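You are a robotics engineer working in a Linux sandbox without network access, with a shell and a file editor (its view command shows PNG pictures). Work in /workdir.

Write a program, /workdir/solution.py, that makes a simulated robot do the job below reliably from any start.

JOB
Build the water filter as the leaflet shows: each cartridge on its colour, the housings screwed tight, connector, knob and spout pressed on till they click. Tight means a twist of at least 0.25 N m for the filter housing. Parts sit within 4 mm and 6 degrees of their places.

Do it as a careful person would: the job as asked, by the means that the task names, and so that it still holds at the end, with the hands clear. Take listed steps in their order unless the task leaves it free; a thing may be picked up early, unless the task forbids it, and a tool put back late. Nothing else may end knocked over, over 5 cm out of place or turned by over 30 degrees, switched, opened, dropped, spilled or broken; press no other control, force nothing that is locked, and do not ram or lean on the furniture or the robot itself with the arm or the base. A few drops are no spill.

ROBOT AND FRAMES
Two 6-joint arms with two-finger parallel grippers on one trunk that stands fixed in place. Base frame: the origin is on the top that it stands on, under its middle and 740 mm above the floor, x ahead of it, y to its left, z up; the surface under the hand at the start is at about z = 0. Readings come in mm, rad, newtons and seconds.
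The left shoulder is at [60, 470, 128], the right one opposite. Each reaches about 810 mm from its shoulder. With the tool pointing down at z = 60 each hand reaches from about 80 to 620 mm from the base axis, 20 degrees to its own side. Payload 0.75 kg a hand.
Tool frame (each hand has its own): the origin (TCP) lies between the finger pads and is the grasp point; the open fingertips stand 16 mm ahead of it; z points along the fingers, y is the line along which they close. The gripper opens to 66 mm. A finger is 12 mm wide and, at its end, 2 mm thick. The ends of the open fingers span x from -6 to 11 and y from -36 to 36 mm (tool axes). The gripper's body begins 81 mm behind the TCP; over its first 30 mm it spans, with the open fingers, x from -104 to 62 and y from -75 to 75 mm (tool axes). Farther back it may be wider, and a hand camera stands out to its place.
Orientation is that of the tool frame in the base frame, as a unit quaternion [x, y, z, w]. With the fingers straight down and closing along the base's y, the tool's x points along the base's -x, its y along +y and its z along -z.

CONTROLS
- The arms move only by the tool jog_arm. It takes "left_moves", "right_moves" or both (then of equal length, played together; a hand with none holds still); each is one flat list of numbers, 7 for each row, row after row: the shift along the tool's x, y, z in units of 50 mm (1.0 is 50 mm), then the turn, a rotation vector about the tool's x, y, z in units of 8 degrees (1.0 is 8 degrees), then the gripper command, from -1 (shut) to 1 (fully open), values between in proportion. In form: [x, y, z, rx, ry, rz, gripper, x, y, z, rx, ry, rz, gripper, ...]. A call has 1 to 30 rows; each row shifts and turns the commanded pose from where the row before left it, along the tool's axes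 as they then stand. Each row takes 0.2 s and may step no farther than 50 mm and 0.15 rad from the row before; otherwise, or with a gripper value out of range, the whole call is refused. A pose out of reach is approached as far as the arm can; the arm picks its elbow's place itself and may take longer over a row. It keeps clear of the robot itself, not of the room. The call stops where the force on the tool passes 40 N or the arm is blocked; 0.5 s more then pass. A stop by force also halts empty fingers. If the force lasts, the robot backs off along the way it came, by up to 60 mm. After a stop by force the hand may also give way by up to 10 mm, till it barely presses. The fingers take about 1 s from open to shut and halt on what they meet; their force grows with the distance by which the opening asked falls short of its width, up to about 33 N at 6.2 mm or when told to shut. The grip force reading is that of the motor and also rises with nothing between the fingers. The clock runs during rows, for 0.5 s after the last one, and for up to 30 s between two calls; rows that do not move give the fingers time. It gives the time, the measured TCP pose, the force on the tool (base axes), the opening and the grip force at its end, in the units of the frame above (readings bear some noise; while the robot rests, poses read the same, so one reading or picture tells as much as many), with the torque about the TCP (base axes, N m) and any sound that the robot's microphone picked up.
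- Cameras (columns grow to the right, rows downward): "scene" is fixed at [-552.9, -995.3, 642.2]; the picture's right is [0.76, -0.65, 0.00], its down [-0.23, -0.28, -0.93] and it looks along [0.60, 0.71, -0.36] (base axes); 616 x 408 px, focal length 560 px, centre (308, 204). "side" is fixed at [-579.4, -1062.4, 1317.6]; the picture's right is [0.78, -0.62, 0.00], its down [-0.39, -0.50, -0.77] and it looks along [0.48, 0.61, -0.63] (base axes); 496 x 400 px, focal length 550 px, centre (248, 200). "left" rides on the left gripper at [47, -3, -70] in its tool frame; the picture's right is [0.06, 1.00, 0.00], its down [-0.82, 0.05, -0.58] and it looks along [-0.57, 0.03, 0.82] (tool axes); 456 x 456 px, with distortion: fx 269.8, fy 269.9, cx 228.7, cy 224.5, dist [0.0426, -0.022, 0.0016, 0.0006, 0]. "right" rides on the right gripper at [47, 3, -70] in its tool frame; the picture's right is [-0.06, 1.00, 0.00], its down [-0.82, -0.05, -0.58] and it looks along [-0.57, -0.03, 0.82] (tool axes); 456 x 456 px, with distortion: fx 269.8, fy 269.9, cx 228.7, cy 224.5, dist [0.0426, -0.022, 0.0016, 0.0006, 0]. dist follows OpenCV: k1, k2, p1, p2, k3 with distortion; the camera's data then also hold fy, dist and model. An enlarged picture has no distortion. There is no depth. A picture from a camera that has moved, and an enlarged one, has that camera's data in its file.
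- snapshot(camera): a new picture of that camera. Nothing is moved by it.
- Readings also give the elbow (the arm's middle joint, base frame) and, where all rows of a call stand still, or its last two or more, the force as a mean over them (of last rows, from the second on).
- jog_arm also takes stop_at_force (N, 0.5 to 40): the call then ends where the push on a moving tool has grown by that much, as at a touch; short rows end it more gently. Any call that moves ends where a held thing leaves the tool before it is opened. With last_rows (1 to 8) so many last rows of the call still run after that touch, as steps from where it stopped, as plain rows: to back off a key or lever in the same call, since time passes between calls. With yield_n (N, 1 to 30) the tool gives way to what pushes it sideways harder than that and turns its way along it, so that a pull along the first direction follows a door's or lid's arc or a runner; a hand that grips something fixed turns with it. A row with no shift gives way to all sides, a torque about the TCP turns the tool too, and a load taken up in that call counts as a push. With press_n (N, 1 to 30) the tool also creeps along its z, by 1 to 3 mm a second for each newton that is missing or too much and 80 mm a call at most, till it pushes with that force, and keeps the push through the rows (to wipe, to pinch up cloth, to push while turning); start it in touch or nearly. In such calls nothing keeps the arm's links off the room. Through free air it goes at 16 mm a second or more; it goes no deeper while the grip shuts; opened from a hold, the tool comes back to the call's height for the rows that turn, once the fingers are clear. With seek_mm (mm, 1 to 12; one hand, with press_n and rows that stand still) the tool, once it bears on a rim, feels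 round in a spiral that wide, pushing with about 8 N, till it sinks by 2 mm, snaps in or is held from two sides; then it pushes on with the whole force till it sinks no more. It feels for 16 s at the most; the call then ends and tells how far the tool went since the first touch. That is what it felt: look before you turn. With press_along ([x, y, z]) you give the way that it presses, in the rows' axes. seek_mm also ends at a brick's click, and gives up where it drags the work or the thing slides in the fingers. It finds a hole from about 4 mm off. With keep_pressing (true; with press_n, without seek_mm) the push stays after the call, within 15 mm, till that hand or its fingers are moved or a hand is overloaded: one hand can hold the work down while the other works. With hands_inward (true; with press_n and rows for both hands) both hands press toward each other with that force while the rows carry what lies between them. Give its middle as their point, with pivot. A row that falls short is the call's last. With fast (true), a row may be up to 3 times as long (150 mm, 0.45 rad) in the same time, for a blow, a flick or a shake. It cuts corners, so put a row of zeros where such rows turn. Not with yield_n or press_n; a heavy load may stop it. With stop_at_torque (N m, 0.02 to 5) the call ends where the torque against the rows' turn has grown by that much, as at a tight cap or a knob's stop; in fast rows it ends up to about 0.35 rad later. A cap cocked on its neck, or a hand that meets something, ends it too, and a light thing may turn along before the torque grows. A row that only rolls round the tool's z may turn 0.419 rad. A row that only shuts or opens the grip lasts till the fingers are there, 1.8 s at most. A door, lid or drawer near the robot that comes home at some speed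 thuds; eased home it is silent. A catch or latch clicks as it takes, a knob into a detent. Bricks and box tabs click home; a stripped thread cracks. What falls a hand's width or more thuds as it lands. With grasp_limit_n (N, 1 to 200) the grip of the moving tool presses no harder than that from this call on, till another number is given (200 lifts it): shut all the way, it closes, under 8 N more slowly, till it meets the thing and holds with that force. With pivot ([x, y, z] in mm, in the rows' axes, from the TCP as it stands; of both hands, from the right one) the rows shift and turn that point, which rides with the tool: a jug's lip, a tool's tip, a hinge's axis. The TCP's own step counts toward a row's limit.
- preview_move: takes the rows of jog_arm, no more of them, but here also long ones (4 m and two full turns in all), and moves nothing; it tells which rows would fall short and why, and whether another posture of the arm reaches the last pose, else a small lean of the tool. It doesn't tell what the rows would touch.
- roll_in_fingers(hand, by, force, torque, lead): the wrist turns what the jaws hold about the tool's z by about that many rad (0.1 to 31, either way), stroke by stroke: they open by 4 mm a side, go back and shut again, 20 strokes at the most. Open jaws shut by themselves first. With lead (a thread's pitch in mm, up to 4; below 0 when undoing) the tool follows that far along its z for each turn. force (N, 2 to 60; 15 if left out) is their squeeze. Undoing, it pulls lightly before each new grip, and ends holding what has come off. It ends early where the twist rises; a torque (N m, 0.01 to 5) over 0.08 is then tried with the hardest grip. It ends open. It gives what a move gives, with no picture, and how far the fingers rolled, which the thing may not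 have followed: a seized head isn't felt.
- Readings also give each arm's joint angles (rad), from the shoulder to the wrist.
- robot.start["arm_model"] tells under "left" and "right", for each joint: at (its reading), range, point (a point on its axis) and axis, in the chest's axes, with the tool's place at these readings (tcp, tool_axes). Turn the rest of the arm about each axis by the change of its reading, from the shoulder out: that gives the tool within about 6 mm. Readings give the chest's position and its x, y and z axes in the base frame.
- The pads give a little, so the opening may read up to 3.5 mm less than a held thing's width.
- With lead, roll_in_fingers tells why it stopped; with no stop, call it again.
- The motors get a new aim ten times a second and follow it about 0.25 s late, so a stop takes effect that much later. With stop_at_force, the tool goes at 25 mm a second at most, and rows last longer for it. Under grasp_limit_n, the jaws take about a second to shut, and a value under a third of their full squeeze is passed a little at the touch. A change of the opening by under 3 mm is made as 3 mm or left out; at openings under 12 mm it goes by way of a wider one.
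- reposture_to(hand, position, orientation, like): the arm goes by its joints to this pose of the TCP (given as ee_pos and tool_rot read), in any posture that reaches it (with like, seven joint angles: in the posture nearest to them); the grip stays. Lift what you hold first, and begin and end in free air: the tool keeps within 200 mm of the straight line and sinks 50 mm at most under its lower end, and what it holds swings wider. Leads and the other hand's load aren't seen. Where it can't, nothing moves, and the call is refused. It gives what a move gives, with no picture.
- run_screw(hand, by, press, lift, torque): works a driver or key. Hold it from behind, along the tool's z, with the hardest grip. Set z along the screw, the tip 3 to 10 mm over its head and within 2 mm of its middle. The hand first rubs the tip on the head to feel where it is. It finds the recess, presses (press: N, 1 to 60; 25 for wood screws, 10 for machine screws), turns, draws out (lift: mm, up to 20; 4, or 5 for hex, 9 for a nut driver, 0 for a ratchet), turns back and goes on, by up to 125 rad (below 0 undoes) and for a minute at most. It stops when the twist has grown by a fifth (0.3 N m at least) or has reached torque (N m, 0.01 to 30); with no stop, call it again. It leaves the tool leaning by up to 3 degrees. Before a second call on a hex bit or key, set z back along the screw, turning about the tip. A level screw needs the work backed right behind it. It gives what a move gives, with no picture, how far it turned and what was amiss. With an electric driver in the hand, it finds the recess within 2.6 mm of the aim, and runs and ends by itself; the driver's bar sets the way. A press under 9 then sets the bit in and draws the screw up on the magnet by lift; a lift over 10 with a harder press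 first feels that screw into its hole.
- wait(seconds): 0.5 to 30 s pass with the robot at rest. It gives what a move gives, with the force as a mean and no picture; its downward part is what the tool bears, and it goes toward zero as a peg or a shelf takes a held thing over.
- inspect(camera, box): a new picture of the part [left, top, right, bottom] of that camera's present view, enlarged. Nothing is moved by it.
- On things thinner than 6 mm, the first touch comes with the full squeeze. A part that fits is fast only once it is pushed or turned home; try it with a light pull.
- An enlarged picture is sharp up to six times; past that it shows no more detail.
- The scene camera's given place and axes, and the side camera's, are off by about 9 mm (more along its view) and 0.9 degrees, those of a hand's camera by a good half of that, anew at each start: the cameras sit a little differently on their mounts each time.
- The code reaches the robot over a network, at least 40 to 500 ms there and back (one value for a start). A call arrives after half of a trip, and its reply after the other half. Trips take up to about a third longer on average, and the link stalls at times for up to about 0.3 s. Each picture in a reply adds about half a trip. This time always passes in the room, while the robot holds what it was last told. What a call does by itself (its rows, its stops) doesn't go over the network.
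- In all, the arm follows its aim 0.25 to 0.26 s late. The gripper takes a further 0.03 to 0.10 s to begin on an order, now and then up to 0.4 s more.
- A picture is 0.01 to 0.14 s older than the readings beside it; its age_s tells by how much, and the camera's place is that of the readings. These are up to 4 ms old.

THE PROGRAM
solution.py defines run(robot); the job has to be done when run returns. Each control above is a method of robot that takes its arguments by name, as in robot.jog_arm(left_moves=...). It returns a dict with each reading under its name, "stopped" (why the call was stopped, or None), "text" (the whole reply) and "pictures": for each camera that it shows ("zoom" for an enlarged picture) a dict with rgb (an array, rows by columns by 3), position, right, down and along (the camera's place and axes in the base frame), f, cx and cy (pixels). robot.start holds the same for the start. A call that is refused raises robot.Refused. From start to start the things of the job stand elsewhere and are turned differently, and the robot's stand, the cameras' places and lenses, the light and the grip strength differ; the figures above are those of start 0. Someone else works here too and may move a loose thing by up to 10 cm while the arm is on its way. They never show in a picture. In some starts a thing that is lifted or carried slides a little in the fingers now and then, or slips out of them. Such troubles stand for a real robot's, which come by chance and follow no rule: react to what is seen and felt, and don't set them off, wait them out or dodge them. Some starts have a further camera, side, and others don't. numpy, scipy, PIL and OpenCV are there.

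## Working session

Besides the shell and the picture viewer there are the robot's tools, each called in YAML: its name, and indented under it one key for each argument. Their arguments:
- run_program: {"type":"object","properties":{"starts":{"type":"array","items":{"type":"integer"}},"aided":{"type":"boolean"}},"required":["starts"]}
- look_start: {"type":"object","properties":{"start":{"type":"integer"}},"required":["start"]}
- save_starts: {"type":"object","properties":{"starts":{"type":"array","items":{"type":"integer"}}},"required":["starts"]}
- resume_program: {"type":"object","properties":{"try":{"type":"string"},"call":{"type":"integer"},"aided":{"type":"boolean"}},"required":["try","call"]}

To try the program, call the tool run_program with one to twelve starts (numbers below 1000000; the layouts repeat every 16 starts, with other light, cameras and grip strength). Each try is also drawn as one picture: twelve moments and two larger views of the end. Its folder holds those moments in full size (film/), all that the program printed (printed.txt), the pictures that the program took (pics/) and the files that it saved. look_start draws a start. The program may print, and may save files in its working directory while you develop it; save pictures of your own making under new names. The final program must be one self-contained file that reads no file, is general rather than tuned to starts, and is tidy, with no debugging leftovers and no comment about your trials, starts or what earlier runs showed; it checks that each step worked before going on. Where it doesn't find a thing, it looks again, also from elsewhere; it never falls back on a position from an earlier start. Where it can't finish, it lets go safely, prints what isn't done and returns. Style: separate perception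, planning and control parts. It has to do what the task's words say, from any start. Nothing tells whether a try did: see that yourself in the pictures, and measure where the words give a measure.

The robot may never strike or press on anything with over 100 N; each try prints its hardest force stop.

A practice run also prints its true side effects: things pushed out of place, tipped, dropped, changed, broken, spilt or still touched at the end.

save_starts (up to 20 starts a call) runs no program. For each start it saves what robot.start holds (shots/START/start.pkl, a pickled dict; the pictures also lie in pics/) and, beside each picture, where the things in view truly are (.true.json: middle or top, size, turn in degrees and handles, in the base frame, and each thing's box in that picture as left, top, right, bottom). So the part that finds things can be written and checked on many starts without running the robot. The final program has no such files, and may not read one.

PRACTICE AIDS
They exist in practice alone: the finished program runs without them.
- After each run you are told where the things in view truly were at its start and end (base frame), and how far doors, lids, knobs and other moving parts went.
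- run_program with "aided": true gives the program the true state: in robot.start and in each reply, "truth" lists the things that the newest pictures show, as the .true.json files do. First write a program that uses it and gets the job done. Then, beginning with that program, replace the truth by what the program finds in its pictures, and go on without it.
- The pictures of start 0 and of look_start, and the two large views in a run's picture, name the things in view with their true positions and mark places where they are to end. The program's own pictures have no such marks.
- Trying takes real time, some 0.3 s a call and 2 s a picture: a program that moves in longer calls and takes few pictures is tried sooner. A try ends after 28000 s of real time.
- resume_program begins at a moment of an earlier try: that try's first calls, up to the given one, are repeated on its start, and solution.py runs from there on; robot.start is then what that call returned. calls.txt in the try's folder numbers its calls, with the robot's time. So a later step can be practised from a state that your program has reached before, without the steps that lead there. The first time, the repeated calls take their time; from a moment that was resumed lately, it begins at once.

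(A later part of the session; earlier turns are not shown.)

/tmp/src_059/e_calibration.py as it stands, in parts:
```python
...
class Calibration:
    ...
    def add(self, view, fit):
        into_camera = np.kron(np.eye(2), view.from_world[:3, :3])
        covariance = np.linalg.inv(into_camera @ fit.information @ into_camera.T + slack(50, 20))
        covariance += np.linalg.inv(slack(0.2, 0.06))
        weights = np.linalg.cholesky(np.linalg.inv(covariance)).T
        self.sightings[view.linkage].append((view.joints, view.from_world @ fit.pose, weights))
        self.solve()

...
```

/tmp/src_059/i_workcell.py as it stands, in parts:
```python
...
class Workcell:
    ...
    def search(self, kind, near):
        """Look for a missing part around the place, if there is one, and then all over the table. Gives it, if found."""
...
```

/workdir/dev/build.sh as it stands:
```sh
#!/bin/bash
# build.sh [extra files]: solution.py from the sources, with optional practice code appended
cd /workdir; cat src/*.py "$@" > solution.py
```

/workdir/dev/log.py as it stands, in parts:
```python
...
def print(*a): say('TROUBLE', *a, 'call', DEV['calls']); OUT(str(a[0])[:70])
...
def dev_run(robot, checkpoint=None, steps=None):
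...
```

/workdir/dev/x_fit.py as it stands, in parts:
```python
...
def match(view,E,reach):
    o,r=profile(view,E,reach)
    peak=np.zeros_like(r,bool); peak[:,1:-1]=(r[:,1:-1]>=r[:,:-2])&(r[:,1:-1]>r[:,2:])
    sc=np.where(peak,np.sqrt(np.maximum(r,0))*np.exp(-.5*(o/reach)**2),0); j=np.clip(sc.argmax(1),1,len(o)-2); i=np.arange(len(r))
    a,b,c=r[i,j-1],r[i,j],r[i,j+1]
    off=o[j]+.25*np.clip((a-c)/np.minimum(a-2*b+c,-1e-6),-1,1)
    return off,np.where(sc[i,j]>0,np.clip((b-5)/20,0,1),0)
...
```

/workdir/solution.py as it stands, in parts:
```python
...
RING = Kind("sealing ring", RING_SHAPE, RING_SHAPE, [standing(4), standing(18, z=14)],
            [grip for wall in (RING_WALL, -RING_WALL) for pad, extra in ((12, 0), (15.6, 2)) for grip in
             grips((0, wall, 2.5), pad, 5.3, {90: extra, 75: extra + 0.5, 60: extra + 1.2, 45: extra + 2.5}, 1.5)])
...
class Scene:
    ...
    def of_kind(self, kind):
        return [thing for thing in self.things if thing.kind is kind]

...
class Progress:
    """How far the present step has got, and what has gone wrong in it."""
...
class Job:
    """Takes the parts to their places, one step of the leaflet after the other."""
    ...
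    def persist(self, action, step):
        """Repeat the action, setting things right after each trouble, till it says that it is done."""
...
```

```bash
cd /workdir; sed -n 176,181p runs/059_start96/calls.txt | cut -c1-120; python3 - <<'E'
import glob,re
for f in sorted(glob.glob('runs/05*/trace.txt')):
    L=open(f,errors='ignore').read().split('\n'); step=None; last=None; seen=set()
    for i,l in enumerate(L):
        m=re.match(r'! STEP (\d+)',l)
        if m: step=int(m.group(1))
        m=re.match(r' +(\d+) adv',l)
        if m: last=int(m.group(1))
        m=re.search(r'seated.*False.*TRUE .* t(\d+) ',l)
        if m and step is not None and step<3 and int(m.group(1))>8 and step not in seen:
            seen.add(step); j=i
            while j<len(L) and not L[j].startswith('! STEP'): j+=1
            print(f[5:-10],step,last,'tilt',m.group(1),'presses',sum('> press_ring' in x for x in L[i:j]))
E
```

```text
176 290.7 s jog_arm
177 291.5 s jog_arm
178 292.3 s jog_arm
179 292.4 s inspect
180 295.0 s jog_arm
181 295.1 s inspect
054_start66 0 130 tilt 19 presses 1
054_start66 2 273 tilt 15 presses 0
054_start67 1 168 tilt 14 presses 1
054_start76 2 251 tilt 17 presses 1
054_start77 0 148 tilt 18 presses 1
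055_start72 0 121 tilt 12 presses 1
055_start72 1 220 tilt 22 presses 1
055_start72 2 327 tilt 16 presses 2
055_start73 0 126 tilt 19 presses 1
055_start73 2 261 tilt 19 presses 1
055_start82 1 172 tilt 16 presses 1
055_start82 2 269 tilt 20 presses 1
055_start88 1 177 tilt 23 presses 3
055_start89 0 125 tilt 17 presses 1
055_start90 2 220 tilt 18 presses 1
055_start91 0 120 tilt 20 presses 1
055_start91 1 207 tilt 15 presses 1
055_start92 2 213 tilt 16 presses 1
059_start102 2 224 tilt 12 presses 1
059_start104 1 167 tilt 19 presses 1
059_start104 2 264 tilt 15 presses 1
059_start96 1 178 tilt 21 presses 3
059_start96 2 382 tilt 21 presses 3
059_start97 1 208 tilt 20 presses 1
059_start98 0 124 tilt 19 presses 1
059_start98 2 270 tilt 19 presses 2
059_start99 0 128 tilt 21 presses 1
059_start99 2 266 tilt 21 presses 1
```

```bash
cd /workdir; cat > dev/multi.py <<'E'
"""multi.py RUN:STEP:CALL ... : practice build that resumes right after a part was let go"""
import sys,base64,subprocess
cases=[]
for a in sys.argv[1:]:
    run,step,call=a.split(':'); t=[float(l.split()[1]) for l in open(f'/workdir/runs/{run}/calls.txt') if l.split()[0]==call][0]
    cases.append((t,int(step),base64.b64encode(open(f'/workdir/runs/{run}/ck{int(step):02d}.pkl','rb').read()).decode()))
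open('/tmp/tail.py','w').write('''
CASES=%r
def do(self, step):
    S=self.scene
    for t in S.of_kind(RING): S.things.remove(t)
    self.arm=self.cell.arms[0]; self.cell.parked={self.cell.arms[1]}
    self.arm.aim, self.arm.aim_is_known, self.arm.jaws = self.arm.joints, False, 23.3
    self.progress = Progress(is_placed=True); self.persist(self.fit, step)
Job.do=do
def run(robot):
    t,step,ck=min(CASES,key=lambda c:abs(c[0]-robot.start['t'])); dev_run(robot, ck, [step])
''' % cases)
subprocess.run('cd /workdir; dev/build.sh dev/log.py /tmp/tail.py; python3 -m py_compile solution.py; rm -rf __pycache__',shell=True); print([c[:2] for c in cases])
E
python3 dev/multi.py 059_start96:1:178 055_start88:1:177 059_start99:0:128 055_start72:0:121 059_start98:0:124 055_start91:0:120
```

```text
[(292.3, 1), (297.1, 1), (241.7, 0), (275.8, 0), (213.0, 0), (217.7, 0)]
```

resume_program:
  try: "059_start96"
  call: 178
  aided: true

```text
start 96: the program ran to its end; ended at 329 s after 41 calls; force stops 0; side effects: none; picture: runs/060_start96/film.png
truly, at the start (base frame, mm): filter base middle [147.0, 206.0, 29.0], turned 28.0 degrees; sealing ring middle [269.0, 399.0, 17.0], turned -91.0 degrees; sediment cartridge middle [238.0, 536.0, 48.0], turned 106.0 degrees; sealing ring middle [359.0, 397.0, 17.0], turned -91.0 degrees; carbon cartridge middle [190.0, 375.0, 48.0], turned -101.0 degrees; sealing ring middle [449.0, 395.0, 17.0], turned -91.0 degrees; mineral cartridge middle [499.0, 523.0, 48.0], turned 85.0 degrees; filter housing middle [141.0, -276.0, 28.0], turned 56.0 degrees; filter housing middle [233.0, 10.0, 28.0], turned 174.0 degrees; filter housing middle [308.0, -140.0, 28.0], turned 174.0 degrees; hose connector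 middle [466.0, 70.0, 10.0], turned 80.0 degrees; flow knob middle [130.0, -153.0, 11.0], turned -31.0 degrees; filter spout middle [430.0, -269.0, 85.0], turned -19.0 degrees; valve shroud middle [370.0, -495.0, 14.0], turned -90.0 degrees; valve shroud middle [370.0, -400.0, 14.0], turned -90.0 degrees; blue cross handle middle [265.0, -505.0, 14.0], turned -30.0 degrees
truly, at the end (base frame, mm): filter base middle [147.0, 206.0, 29.0], turned 28.0 degrees; sealing ring middle [264.0, 400.0, 17.0], turned -91.0 degrees; sediment cartridge middle [238.0, 536.0, 48.0], turned 106.0 degrees; sealing ring middle [55.0, 158.0, 37.0], turned -84.0 degrees; carbon cartridge middle [190.0, 375.0, 48.0], turned -101.0 degrees; sealing ring middle [129.0, 196.0, 37.0], turned -62.0 degrees; mineral cartridge middle [499.0, 523.0, 48.0], turned 85.0 degrees; filter housing middle [141.0, -276.0, 28.0], turned 56.0 degrees; filter housing middle [233.0, 10.0, 28.0], turned 174.0 degrees; filter housing middle [308.0, -140.0, 28.0], turned 174.0 degrees; hose connector middle [466.0, 70.0, 10.0], turned 80.0 degrees; flow knob middle [130.0, -153.0, 11.0], turned -31.0 degrees; filter spout middle [430.0, -269.0, 85.0], turned -19.0 degrees; blue cross handle middle [265.0, -505.0, 14.0], turned -30.0 degrees; valve shroud middle [370.0, -495.0, 14.0], turned -90.0 degrees; red cross handle middle [265.0, -405.0, 14.0], turned -70.0 degrees
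DONE calls 168 real 218
```

resume_program:
  try: "055_start88"
  call: 177
  aided: true

```text
start 88: the program ran to its end; ended at 336 s after 45 calls; force stops 0; side effects: none; picture: runs/061_start88/film.png
truly, at the start (base frame, mm): filter base middle [275.0, -36.0, 29.0], turned -90.0 degrees; sealing ring middle [315.0, 235.0, 17.0], turned -92.0 degrees; sediment cartridge middle [369.0, 24.0, 48.0], turned -137.0 degrees; sealing ring middle [405.0, 232.0, 17.0], turned -92.0 degrees; carbon cartridge middle [334.0, 339.0, 48.0], turned -42.0 degrees; sealing ring middle [495.0, 229.0, 17.0], turned -92.0 degrees; mineral cartridge middle [462.0, 37.0, 48.0], turned 52.0 degrees; filter housing middle [230.0, -432.0, 28.0], turned 90.0 degrees; filter housing middle [431.0, -211.0, 28.0], turned 156.0 degrees; filter housing middle [428.0, -73.0, 28.0], turned 154.0 degrees; hose connector middle [186.0, -201.0, 10.0], turned -97.0 degrees; flow knob middle [122.0, -238.0, 11.0], turned -83.0 degrees; filter spout middle [478.0, -480.0, 85.0], turned -57.0 degrees; ribbed board middle [405.0, 232.0, 7.0], turned -92.0 degrees; filter leaflet middle [613.0, -38.0, 133.0], turned -91.0 degrees; spout holder middle [468.0, -440.0, 13.0], turned -116.0 degrees
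truly, at the end (base frame, mm): filter base middle [275.0, -35.0, 29.0], turned -90.0 degrees; sealing ring middle [275.0, -16.0, 37.0], turned 73.0 degrees; sediment cartridge middle [369.0, 24.0, 48.0], turned -137.0 degrees; sealing ring middle [275.0, 70.0, 37.0], turned 144.0 degrees; carbon cartridge middle [334.0, 339.0, 48.0], turned -42.0 degrees; sealing ring middle [491.0, 233.0, 17.0], turned -92.0 degrees; mineral cartridge middle [462.0, 37.0, 48.0], turned 52.0 degrees; filter housing middle [230.0, -432.0, 28.0], turned 90.0 degrees; filter housing middle [431.0, -211.0, 28.0], turned 156.0 degrees; filter housing middle [428.0, -73.0, 28.0], turned 154.0 degrees; hose connector middle [186.0, -201.0, 10.0], turned -97.0 degrees; flow knob middle [122.0, -238.0, 11.0], turned -83.0 degrees; filter spout middle [478.0, -480.0, 85.0], turned -57.0 degrees; red cross handle middle [265.0, -605.0, 14.0], turned -70.0 degrees; blue cross handle middle [265.0, -705.0, 14.0], turned -30.0 degrees; valve shroud middle [370.0, -600.0, 14.0], turned -90.0 degrees
DONE calls 167 real 231
```

resume_program:
  try: "059_start99"
  call: 128
  aided: true

```text
start 99: the program ran to its end; ended at 285 s after 44 calls; force stops 0; side effects: none; picture: runs/062_start99/film.png
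truly, at the start (base frame, mm): filter base middle [295.0, 50.0, 29.0], turned -90.0 degrees; sealing ring middle [184.0, 354.0, 17.0], turned -93.0 degrees; sediment cartridge middle [458.0, 473.0, 48.0], turned 139.0 degrees; sealing ring middle [274.0, 350.0, 17.0], turned -93.0 degrees; carbon cartridge middle [131.0, 250.0, 48.0], turned 101.0 degrees; sealing ring middle [364.0, 345.0, 17.0], turned -93.0 degrees; mineral cartridge middle [446.0, 275.0, 48.0], turned 49.0 degrees; filter housing middle [233.0, -371.0, 28.0], turned -117.0 degrees; filter housing middle [446.0, -166.0, 28.0], turned 78.0 degrees; filter housing middle [430.0, 106.0, 28.0], turned 121.0 degrees; hose connector middle [209.0, -84.0, 10.0], turned 137.0 degrees; flow knob middle [457.0, -64.0, 11.0], turned -126.0 degrees; filter spout middle [504.0, -369.0, 85.0], turned -41.0 degrees; ribbed board middle [274.0, 350.0, 7.0], turned -93.0 degrees; filter leaflet middle [609.0, 50.0, 133.0], turned -90.0 degrees; spout holder middle [483.0, -333.0, 13.0], turned -101.0 degrees
truly, at the end (base frame, mm): filter base middle [295.0, 50.0, 29.0], turned -90.0 degrees; sealing ring middle [182.0, 354.0, 17.0], turned -93.0 degrees; sediment cartridge middle [458.0, 473.0, 48.0], turned 139.0 degrees; sealing ring middle [272.0, 350.0, 17.0], turned -93.0 degrees; carbon cartridge middle [131.0, 250.0, 48.0], turned 101.0 degrees; sealing ring middle [296.0, 70.0, 37.0], turned -61.0 degrees; mineral cartridge middle [446.0, 275.0, 48.0], turned 49.0 degrees; filter housing middle [233.0, -371.0, 28.0], turned -117.0 degrees; filter housing middle [446.0, -166.0, 28.0], turned 78.0 degrees; filter housing middle [430.0, 106.0, 28.0], turned 121.0 degrees; hose connector middle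 [209.0, -84.0, 10.0], turned 137.0 degrees; flow knob middle [457.0, -64.0, 11.0], turned -126.0 degrees; filter spout middle [504.0, -369.0, 85.0], turned -41.0 degrees; blue cross handle middle [265.0, -605.0, 14.0], turned -30.0 degrees; red cross handle middle [265.0, -505.0, 14.0], turned -70.0 degrees; valve shroud middle [370.0, -595.0, 14.0], turned -90.0 degrees
DONE calls 111 real 227
```

```bash
cd /workdir; for d in 060_start96 061_start88 062_start99; do echo == $d; grep -a -E "adv|seated|press_ring" runs/$d/trace.txt | cut -c1-130 | awk '/adv/{split($3,a,"left"); if (a[2]<28 && a[2]>-5) print; next} {print}' | head -32; done
```

```text
== 060_start96
!   seated #0 False 0.62 vs 0.79 [-0.9  0.   7.9] [-11.  -17.8  -1.4] TRUE [ 52. 158.  47.] y-84 t21 z[32.0, 62.0]
!   seated #0 False 0.74 vs 0.76 [-1.   0.3  9.1] [-10.  -18.4   0.1] TRUE [ 52. 158.  47.] y-84 t21 z[32.0, 62.0]
  > press_ring 136
      148 adv1.5 left26.8 off0.5 tw0.3 push-0(3) lag-0.3 lat0 w52.0
      149 adv2.0 left24.0 off1.0 tw0.3 push0(3) lag-1.0 lat0 w52.0
      150 adv2.0 left22.3 off0.7 tw0.3 push1(4) lag-0.7 lat0 w52.0
      151 adv2.0 left20.2 off0.5 tw0.3 push1(4) lag-0.9 lat1 w52.0
      152 adv2.0 left18.2 off0.7 tw0.2 push0(4) lag-0.8 lat1 w52.0
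      153 adv2.0 left16.2 off0.6 tw0.3 push-1(2) lag-0.8 lat1 w52.0
      154 adv2.0 left14.2 off0.3 tw0.3 push-0(3) lag-0.8 lat0 w52.0
      155 adv2.0 left12.9 off0.3 tw0.3 push2(6) lag-0.2 lat1 w52.1
      156 adv2.0 left9.8 off0.6 tw0.1 push-1(2) lag-1.2 lat1 w52.0
      157 adv2.0 left8.0 off0.9 tw0.1 push2(5) lag-1.0 lat1 w52.0
      158 adv2.0 left6.3 off0.8 tw0.3 push0(4) lag-0.7 lat1 w52.1
      159 adv2.0 left4.8 off0.6 tw0.4 push-0(4) lag-0.2 lat1 w52.1
      160 adv2.0 left2.4 off0.6 tw0.4 push1(5) lag-0.6 lat1 w52.3
      161 adv1.5 left1.3 off0.8 tw0.3 push1(6) lag-0.3 lat1 w52.3
      166 adv28.6 left27.6 off2.9 tw0.3 push-0(4) lag11.0 lat1 w52.0
      167 adv27.6 left0.9 off0.9 tw0.4 push0(4) lag11.9 lat1 w52.0
!   seated #4 True 0.75 vs 0.78 [ 0.5 -0.6 -1.7] [ 0.8 -0.6 -0. ] TRUE [ 55. 158.  37.] y-84 t0 z[34.0, 39.0]
== 061_start88
!   seated #0 False 0.52 vs 0.71 [ 0.6 -1.3  9. ] [21.2  8.3  0.5] TRUE [272.  69.  48.] y142 t23 z[29.0, 66.0]
!   seated #0 False 0.39 vs 0.69 [ 0.6 -1.7 10.6] [22.   9.4  0.4] TRUE [272.  69.  48.] y142 t23 z[29.0, 66.0]
  > press_ring 131
      142 adv1.7 left27.7 off0.3 tw0.3 push0(3) lag-2.8 lat1 w51.9
      143 adv1.5 left27.1 off0.1 tw0.2 push1(3) lag-1.9 lat0 w51.9
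      144 adv2.0 left24.3 off0.9 tw0.2 push0(3) lag-2.7 lat1 w51.9
      145 adv2.0 left22.6 off0.9 tw0.2 push0(3) lag-2.4 lat0 w51.9
      146 adv2.0 left21.2 off1.0 tw0.3 push1(3) lag-1.8 lat0 w51.9
      147 adv2.0 left18.2 off0.5 tw0.2 push1(4) lag-2.8 lat0 w51.9
      148 adv2.0 left16.9 off0.8 tw0.2 push-0(3) lag-2.1 lat2 w51.9
      149 adv2.0 left16.6 off0.2 tw0.3 push7(10) lag-0.4 lat0 w52.3
      150 adv0.0 left16.6 off1.9 tw0.3 push5(8) lag-0.4 lat2 w52.3
      151 adv0.0 left16.5 off1.9 tw0.3 push8(11) lag-0.5 lat1 w51.9
      152 adv0.0 left16.5 off5.7 tw0.5 push8(11) lag-0.5 lat3 w51.9
      153 adv0.0 left14.3 off6.3 tw0.3 push-1(2) lag-2.7 lat0 w51.9
      154 adv2.0 left12.6 off3.7 tw0.3 push0(3) lag-2.4 lat0 w51.9
      155 adv2.0 left11.1 off1.0 tw0.4 push-0(3) lag-1.9 lat1 w51.9
      156 adv2.0 left8.6 off1.1 tw0.4 push0(3) lag-2.4 lat1 w51.9
      157 adv2.0 left5.9 off0.8 tw0.2 push-0(3) lag-3.1 lat1 w51.9
      158 adv2.0 left4.4 off0.8 tw0.2 push-1(2) lag-2.6 lat1 w51.9
      159 adv1.9 left2.7 off0.6 tw0.2 push0(3) lag-2.4 lat0 w51.9
      160 adv1.5 left0.9 off0.8 tw0.2 push0(3) lag-2.7 lat1 w51.9
      166 adv30.9 left0.0 off1.7 tw0.3 push-0(4) lag19.5 lat1 w51.9
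!   seated #4 True 0.73 vs 0.76 [ 0.1  0.9 -2.2] [ 0.6  0.9 -0. ] TRUE [275.  70.  37.] y144 t0 z[34.0, 39.0]
== 062_start99
!   seated #0 False 0.50 vs 0.79 [ 0.3 -0.4  8.5] [19.8  4.7  0.8] TRUE [293.  70.  47.] y-62 t21 z[31.0, 62.0]
!   seated #0 False 0.69 vs 0.77 [ 0.2 -0.6  9.7] [20.3  5.2  0.8] TRUE [293.  70.  47.] y-62 t21 z[31.0, 62.0]
  > press_ring 76
      88 adv1.5 left27.8 off1.3 tw0.5 push0(3) lag-2.2 lat0 w52.1
      89 adv1.5 left25.9 off1.4 tw0.3 push0(3) lag-2.6 lat1 w52.1
      90 adv0.0 left23.5 off1.4 tw0.2 push-0(2) lag-5.0 lat3 w52.1
      91 adv0.0 left23.2 off0.5 tw0.1 push-1(2) lag-5.3 lat4 w52.1
      92 adv2.0 left21.9 off0.9 tw0.2 push-2(0) lag-4.6 lat4 w52.1
      93 adv2.0 left20.6 off0.4 tw0.2 push-1(2) lag-3.9 lat3 w52.1
      94 adv2.0 left19.5 off1.7 tw0.4 push-1(2) lag-3.0 lat1 w52.1
      95 adv2.0 left17.9 off1.7 tw0.6 push2(4) lag-2.6 lat5 w52.1
      96 adv2.0 left17.2 off1.0 tw0.3 push2(4) lag-1.3 lat3 w52.1
      97 adv2.0 left13.9 off1.2 tw0.1 push-0(3) lag-2.6 lat1 w52.1
      98 adv2.0 left12.9 off1.2 tw0.1 push5(8) lag-1.6 lat1 w52.1
      99 adv0.0 left12.9 off2.6 tw0.1 push2(4) lag-1.6 lat9 w51.9
      100 adv0.0 left12.0 off1.5 tw0.3 push0(3) lag-2.6 lat6 w52.1
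      101 adv2.0 left7.3 off1.0 tw0.4 push-1(2) lag-5.2 lat1 w52.1
      102 adv2.0 left5.6 off0.9 tw0.3 push-2(1) lag-4.9 lat0 w52.1
      103 adv2.0 left2.9 off1.0 tw0.4 push-0(2) lag-5.6 lat1 w52.1
      104 adv1.5 left1.6 off1.4 tw0.5 push-0(2) lag-5.4 lat3 w52.1
      110 adv34.1 left0.4 off2.8 tw0.5 push-0(3) lag19.6 lat1 w52.1
!   seated #4 True 0.76 vs 0.80 [ 0.2  0.9 -1.5] [ 2.7  2.2 -0. ] TRUE [296.  70.  37.] y-61 t0 z[34.0, 39.0]
```

```bash
cd /workdir; dev/build.sh; cat dev/build.sh; python3 - <<'E'
import ast,re,collections
s=open('solution.py').read(); t=ast.parse(s)
used=collections.Counter()
for n in ast.walk(t):
    if isinstance(n,ast.Name) and isinstance(n.ctx,ast.Load): used[n.id]+=1
    if isinstance(n,ast.Attribute) and isinstance(n.ctx,ast.Load): used[n.attr]+=1
for n in ast.walk(t):
    if isinstance(n,(ast.FunctionDef,ast.ClassDef)) and not used[n.name]: print('unused def',n.name)
    if isinstance(n,ast.Name) and isinstance(n.ctx,ast.Store) and not used[n.id] and n.id!='_': print('unused var',n.id,n.lineno)
    if isinstance(n,ast.Attribute) and isinstance(n.ctx,ast.Store) and not used[n.attr]: print('unused attr',n.attr,n.lineno)
    if isinstance(n,(ast.Import,ast.ImportFrom)):
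        for a in n.names:
            if not used[a.asname or a.name]: print('unused import',a.name)
    if isinstance(n,ast.FunctionDef):
        names={x.id for x in ast.walk(n) if isinstance(x,ast.Name) and isinstance(x.ctx,ast.Load)}
        for a in n.args.args:
            if a.arg not in names and a.arg!='self': print('unused arg',n.name,a.arg)
        for x in ast.walk(n):
            if isinstance(x,ast.Name) and isinstance(x.ctx,ast.Store) and x.id not in names and x.id!='_': print('unused local',n.name,x.id)
# default args never overridden
defs={n.name:n for n in ast.walk(t) if isinstance(n,ast.FunctionDef)}
calls=collections.defaultdict(list)
for n in ast.walk(t):
    if isinstance(n,ast.Call):
        nm=n.func.id if isinstance(n.func,ast.Name) else getattr(n.func,'attr',None); calls[nm].append(n)
for nm,d in defs.items():
    args=[a.arg for a in d.args.args if a.arg!='self']; nd=len(d.args.defaults)
    for i,a in enumerate(args):
        if i>=len(args)-nd and not any(len(c.args)>i or any(isinstance(x,ast.Starred) for x in c.args) or any(k.arg in (a,None) for k in c.keywords) for c in calls[nm]): print('default only',nm,a)
print(len(s.split('\n')),'lines;', sum(len(l)>120 for l in s.split('\n')),'over 120')
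E
awk 'length>120{print FILENAME":"FNR": "$0}' src/*.py | cut -c1-190; cat src/f_finding.py
```

```text
#!/bin/bash
# build.sh [extra files]: solution.py from the sources, with optional practice code appended
cd /workdir; cat src/*.py "$@" > solution.py
unused def wrap
unused arg grip_costs kind
unused arg free_spots thing
unused arg way_out linkage
unused def run
unused def __init__
unused def __init__
unused def __init__
unused def __init__
unused def __init__
unused def __init__
unused def __init__
unused def __init__
default only circle start
default only circle end
default only expected_edges most
default only free_spots count
2634 lines; 21 over 120
src/a_geometry.py:142:     return [tube(radius, a, b, colour, rims=False) for radius, a, b in zip(np.linspace(*radii, 7)[1::2], levels, levels[1:])]
src/b_robot_model.py:103:     return np.vstack([lattice([x0, x1], side * (opening / 2 + np.array([y0, y1])), z) for z, x0, x1, y0, y1 in sections])
src/c_part_models.py:91:     return solids + [tube(10.9, SLAB_TOP, 49.8, GREEN, 6.2, INLET), tube(6.2, SLAB_TOP, 49, GREEN, 0, INLET, rims=False),
src/c_part_models.py:142: CONNECTOR_SHAPE = [tube(4.1, 0, 0.8, IVORY), tube(5, 0.8, 14, IVORY), tube(9.4, 14, 30, GREEN), tube(7.5, 30, 32, GREEN),
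src/c_part_models.py:146:                  [tube(5, 0, 14, WHITE), tube(9.4, 14, 32, GREEN), tube(5, 32, 50, WHITE)], [lying(9.4, 50), standing(30)],
src/f_finding.py:33:     """The picture in which to seek the kind. Chrome has no colour of its own, so for it fine contrast counts as brightness."""
src/f_scene.py:109:                 guesses(LEAFLET_FOOT, LEAFLET_FOOT.rests[0], views, np.array([[380, -450], [650, 450]]), self.hulls(), 4)]
src/f_scene.py:125:         self.fences = [block([170, -1000, 0], [760, right - 100, 32], BLACK), block([-60, left + 100, 0], [760, 1000, 32], BLACK),
src/f_tracking.py:91:     """Update the base's pose from a view past the load, or a close one of a seat; False if it isn't about where it was."""
src/f_tracking.py:112:     best = max((judge(base.kind, [view], start, slack((15, 15, 3), (0.7, 0.7, 6)), others, FAR_OFF) for start in starts),
src/f_tracking.py:142:     moved, tilted = np.linalg.norm(carry(kept.pose, pads) - carry(held, pads)), angle_between(kept.pose[:3, 2], held[:3, 2])
src/f_tracking.py:164:     for change, amounts in (("angle", (0, -3, 3, -6, 6, -10, 10, -15, 15, -21, 21)), ("twist", (0, -5, 5, -11, 11, -18, 18)),
src/g_planning.py:53:         cost += (np.abs(joints[able, 0]) @ [0, 0, 0, 0.2, 0, 0.08]) ** 2 + 0.15 * np.maximum(joints[able, 0, 4] - 1.6, 0)
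src/g_planning.py:54:         cost += 3 * (np.maximum(12 - gap, 0) / 10) ** 2 + 0.5 * np.maximum(30 - gap, 0) / 30 + 3 * np.maximum(1 - gap, 0)
src/g_planning.py:148:     poses = np.array([shift(*spot) @ AZIMUTHS[::2] @ rest.pose for spot in free_spots(thing, obstacles)]).reshape(-1, 4, 4)
src/g_planning.py:181:     gaps = np.array([(distance_to(placed(hand_hull(), grip.tool), carry(ways, balls[:, :3]), 85.0) - balls[:, 3]).min((1, 2))
src/g_planning.py:200:     poses = np.array([shift(*place) @ about(0, lean * DEG) @ AZIMUTHS[::2] @ shift(*-kind.middle) for lean in (-45, 0, 45)
src/g_planning.py:399:         if np.isfinite(posture_costs(linkage, shift(z=heights[-1])[None] @ tool, (height - heights[-1]) * UP, balls, obstacles))[0]:
src/i_workcell.py:105:                 for view in self.views_from(arm, calibration_postures(arm.linkage, target, distances, self.scene.obstacles())):
src/i_workcell.py:124:         """Look for a missing part around the place, if there is one, and then all over the table. Gives it, if found."""
src/j_job.py:173:         self.cell.go(arm, highest_hover(arm.linkage, part_pose @ inverse(arm.load.pose), heights, arm.balls(), obstacles))


# ======================================================================
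# Perception: finding things
# ======================================================================

CELL = 3.0
WHOLE_TABLE = np.array([[-30, -660], [690, 690]])


def colour_features(rgb):
    """Brightness and two colour differences, such that light and colour cast only add to them."""
    r, g, b = np.moveaxis(np.log(np.asarray(rgb, np.float32) + 25), -1, 0)
    return np.stack([(r + g + b) / 3, 0.9 * (r - g), 0.7 * (b - (r + g) / 2)], -1)


def covered(view, solids):
    """Mask of the pixels that the solids take up."""
    mask = np.zeros(view.rgb.shape[:2], np.uint8)
    for s in solids:
        if s.is_round:
            corners = np.vstack([circle(s.radius + 1, z) for z in (-s.half[2], s.half[2])])
        else:
            corners = lattice(*(np.linspace(-h, h, 5) for h in s.half + 1))
        points = carry(view.from_world @ s.frame, corners)
        points = points[points[:, 2] > 10]
        if len(points):
            cv2.fillConvexPoly(mask, cv2.convexHull(view.pixels(points).round().astype(np.int32)), 1)
    return mask


def appearance(view, kind):
    """The picture in which to seek the kind. Chrome has no colour of its own, so for it fine contrast counts as brightness."""
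    if kind is not SPOUT:
        return view.image
    detail = np.abs(view.image - cv2.GaussianBlur(view.image, (0, 0), 2.0)).mean(2)
    return cv2.merge([100 + 8 * cv2.GaussianBlur(np.minimum(detail, 12), (0, 0), 1.2)] * 3)


def overhead(kind, views, level, region, known):
    """The plane at that height as the views show it, the bare table being zero."""
    xs, ys = (np.arange(low, high, CELL) for low, high in region.T)
    cells = np.stack([*np.meshgrid(xs, ys, indexing="ij"), np.full((len(xs), len(ys)), level)], -1)
    total, weight = np.zeros(cells.shape, np.float32), np.zeros(cells.shape[:2], np.float32)
    for view in views:
        pixels = view.project(cells)
        seen = view.shows(pixels)
        if seen.sum() > 50:
            seen &= view.sample(pixels, covered(view, known)) == 0
        if seen.sum() <= 50:
            continue
        features = colour_features(view.sample(pixels, appearance(view, kind)))
        share = seen * (300 / np.linalg.norm(cells - view.pose[:3, 3], axis=-1)) ** 4
        total += share[..., None] * (features - np.median(features[seen], 0))
        weight += share
    return cells, total / np.maximum(weight, 1e-6)[..., None]


def solid_features(solids, which):
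    return colour_features(np.array([s.colour for s in solids] + [TABLE])[which])


def template(kind, frame):
    """The thing seen from above, with a mask of it and a margin around it."""
    steps = np.arange(-int(kind.size / 2 / CELL) - 6, int(kind.size / 2 / CELL) + 7) * CELL
    rays = unit(lattice(steps, steps, -4000))
    lowered = shift(z=-4000) @ frame
    _, which = cast(placed(kind.shape, lowered), rays)
    inside = (cast(placed(kind.hull, lowered), rays)[1] >= 0).reshape(len(steps), -1)
    mask = cv2.distanceTransform((~inside).astype(np.uint8), cv2.DIST_L2, 3) < np.clip(kind.size / 4, 9, 18) / CELL
    features = solid_features(kind.shape, which).reshape(*mask.shape, 3)
    return cv2.GaussianBlur(features, (0, 0), 0.8), mask.astype(np.float32)


def resemblance(picture, features, mask, yaw):
    """Correlation of the picture with the turned template, at each cell; faint contrast counts less."""
    middle = (len(mask) - 1) / 2
    turning = cv2.getRotationMatrix2D((middle, middle), yaw / DEG, 1)
    mask = cv2.warpAffine(mask, turning, mask.shape)
    features = cv2.warpAffine(features, turning, mask.shape, borderMode=cv2.BORDER_REPLICATE)
    features -= np.einsum("ijc,ij->c", features, mask) / mask.sum()
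    energy = np.einsum("ijc,ijc,ij", features, features, mask)

    def summed(image, kernel):
        return cv2.filter2D(image, -1, kernel, borderType=cv2.BORDER_CONSTANT)

    agreement = sum(summed(picture[..., c], features[..., c] * mask) for c in range(3))
    variance = summed((picture ** 2).sum(-1), mask) - (summed(picture, mask) ** 2).sum(-1) / mask.sum()
    return agreement / np.sqrt(energy * (np.maximum(variance, 0) + 0.25 * energy))


def guesses(kind, rest, views, region, known, count):
    """The poses in which the thing best matches the view from above."""
    margin = kind.size / 2 + 18
    cells, picture = overhead(kind, views, rest.level, region + [[-margin], [margin]], known)
    features, mask = template(kind, rest.pose)
    yaws = np.arange(0, 360, 15 if kind.size < 130 else 7.5) * DEG if rest.has_heading else [0.0]
    scores = np.array([resemblance(picture, features, mask, yaw) for yaw in yaws])
    best = scores.max(0) * ((cells[..., :2] >= region[0]) & (cells[..., :2] <= region[1])).all(-1)
    found = []
    while len(found) < count and best.max() > 0.25:
        i, j = np.unravel_index(best.argmax(), best.shape)
        found.append(flat(*cells[i, j, :2], yaws[scores[:, i, j].argmax()]))
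        best[np.linalg.norm(cells - cells[i, j], axis=-1) < min(kind.size / 2, 45)] = 0
    turns = np.arange(0, 360, 180 if kind.size > 70 else 45) * DEG if rest.has_heading else [0.0]
    return [place @ about(2, angle) @ rest.pose for place in found for angle in turns]


def likeness(kind, view, frame, others):
    """Correlation between the colours that the view shows on and around the thing, and those expected."""
    solids, others = placed(kind.shape, view.from_world @ frame), placed(others, view.from_world)
    corners = np.vstack([carry(s.frame, lattice(*np.outer(s.half, [-1, 1]))) for s in solids])
    spots = np.clip(corners[:, :2] / np.maximum(corners[:, 2:], 10), -1, 1)
    low, high = spots.min(0), spots.max(0)
    rays = unit(lattice(*np.linspace(low - (high - low) / 6, high + (high - low) / 6, 36).T, 1))
    scene = solids + in_front_of(others, rays)
    _, which = cast(scene, rays)
    own = (which >= 0) & (which < len(solids))
    pixels = view.pixels(100 * rays)
    near = cv2.dilate(own.reshape(36, 36).astype(np.uint8), np.ones((9, 9))).ravel() > 0
    use = near & view.shows(pixels)
    if (use & own).sum() < 12:
        return 0.0
    expected = solid_features(scene, which[use])
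    seen = colour_features(view.sample(pixels[use][None], appearance(view, kind))[0])
    expected, seen = expected - expected.mean(0), seen - seen.mean(0)
    energy = (expected ** 2).sum() + 1e-6
    return (expected * seen).sum() / np.sqrt(energy * ((seen ** 2).sum() + 0.1 * energy))


def views_of(kind, frame, views, others, count=3):
    """The views that show the thing best: whole, large and not hidden."""
    points = carry(frame, surface_points(kind.hull))
    merits = []
    for view in views:
        local = carry(view.from_world, points)
        shown = view.shows(view.pixels(local)) & (local[:, 2] > 20)
        if others and shown.any():
            shown &= cast(placed(others, view.from_world), unit(local))[0] > np.linalg.norm(local, axis=1) - 15
        merits.append((shown.mean() > 0.25) * shown.mean() ** 2 * view.focal[0] / np.linalg.norm(local.mean(0)))
    return [views[k] for k in np.argsort(merits)[::-1][:count] if merits[k] > 0]


def surface_points(solids):
    """Points spread through the solids, a little under their surface."""
    def section(s):
        if s.is_round:
            return np.vstack([circle((s.radius + s.bore) / 2, 0, 3) * bool(s.bore), circle(0.88 * s.radius, 0, 8)])
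        return lattice(*np.outer(s.half[:2], [-0.85, 0, 0.85]), 0)

    return np.vstack([carry(s.frame, section(s) + z * s.half[2] * UP) for s in solids for z in (-0.9, 0, 0.9)])


def resting_slack(kind, frame, shift_mm):
    """How far a thing that rests on something may be from the pose."""
    upright_and_round = kind.is_round and abs(frame[2, 2]) > 0.9
    return slack((shift_mm, shift_mm, 1.5), (0.4, 0.4, 0.01 if upright_and_round else shift_mm * 1.5),
                 pivot=frame[:3, :3] @ kind.middle)


def judge(kind, views, guess, prior, others, reaches=(7, 4, 2, 1.5)):
    """Fit the thing from the guess, and rate the fit by its edges and its colours."""
    result = fit_shape(views, kind.shape, guess, prior, others, reaches)
    if result.count:
        result.likeness = np.mean([likeness(kind, view, result.pose, others) for view in views])
    return result


def candidates(kind, views, others, hiding, region):
    """Fits of the kind, in all its ways to rest, within the region."""
    fits = []
    for rest in kind.rests:
        for guess in guesses(kind, rest, views, region, hiding, 7 if kind.size > 70 else 9):
            best_views = views_of(kind, guess, views, others)
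            if best_views:
                fits.append(judge(kind, best_views, guess, resting_slack(kind, guess, 6), others))
    return fits


def spot_base(view, expected=None):
    """The best fit of the base in one view of an arm that may be well off its readings."""
    wide = (14, 10, 7, 4, 2, 1.5)
    fits = [Fit(expected)] if expected is None else [judge(BASE, [view], expected, slack(12, 3), FURNITURE, wide)]
    if fits[0].score < 0.68:
        region = WHOLE_TABLE if expected is None else expected[:2, 3] + [[-70], [70]]
        fits += [judge(BASE, [view], guess, slack(20, (5, 5, 8)), FURNITURE, wide)
                 for guess in guesses(BASE, BASE.rests[0], [view], region, FURNITURE, 2)
                 if expected is None or guess[:3, 0] @ expected[:3, 0] > 0.9]
    return max(fits, key=lambda fit: fit.merit * min(fit.count / 140, 1))
```

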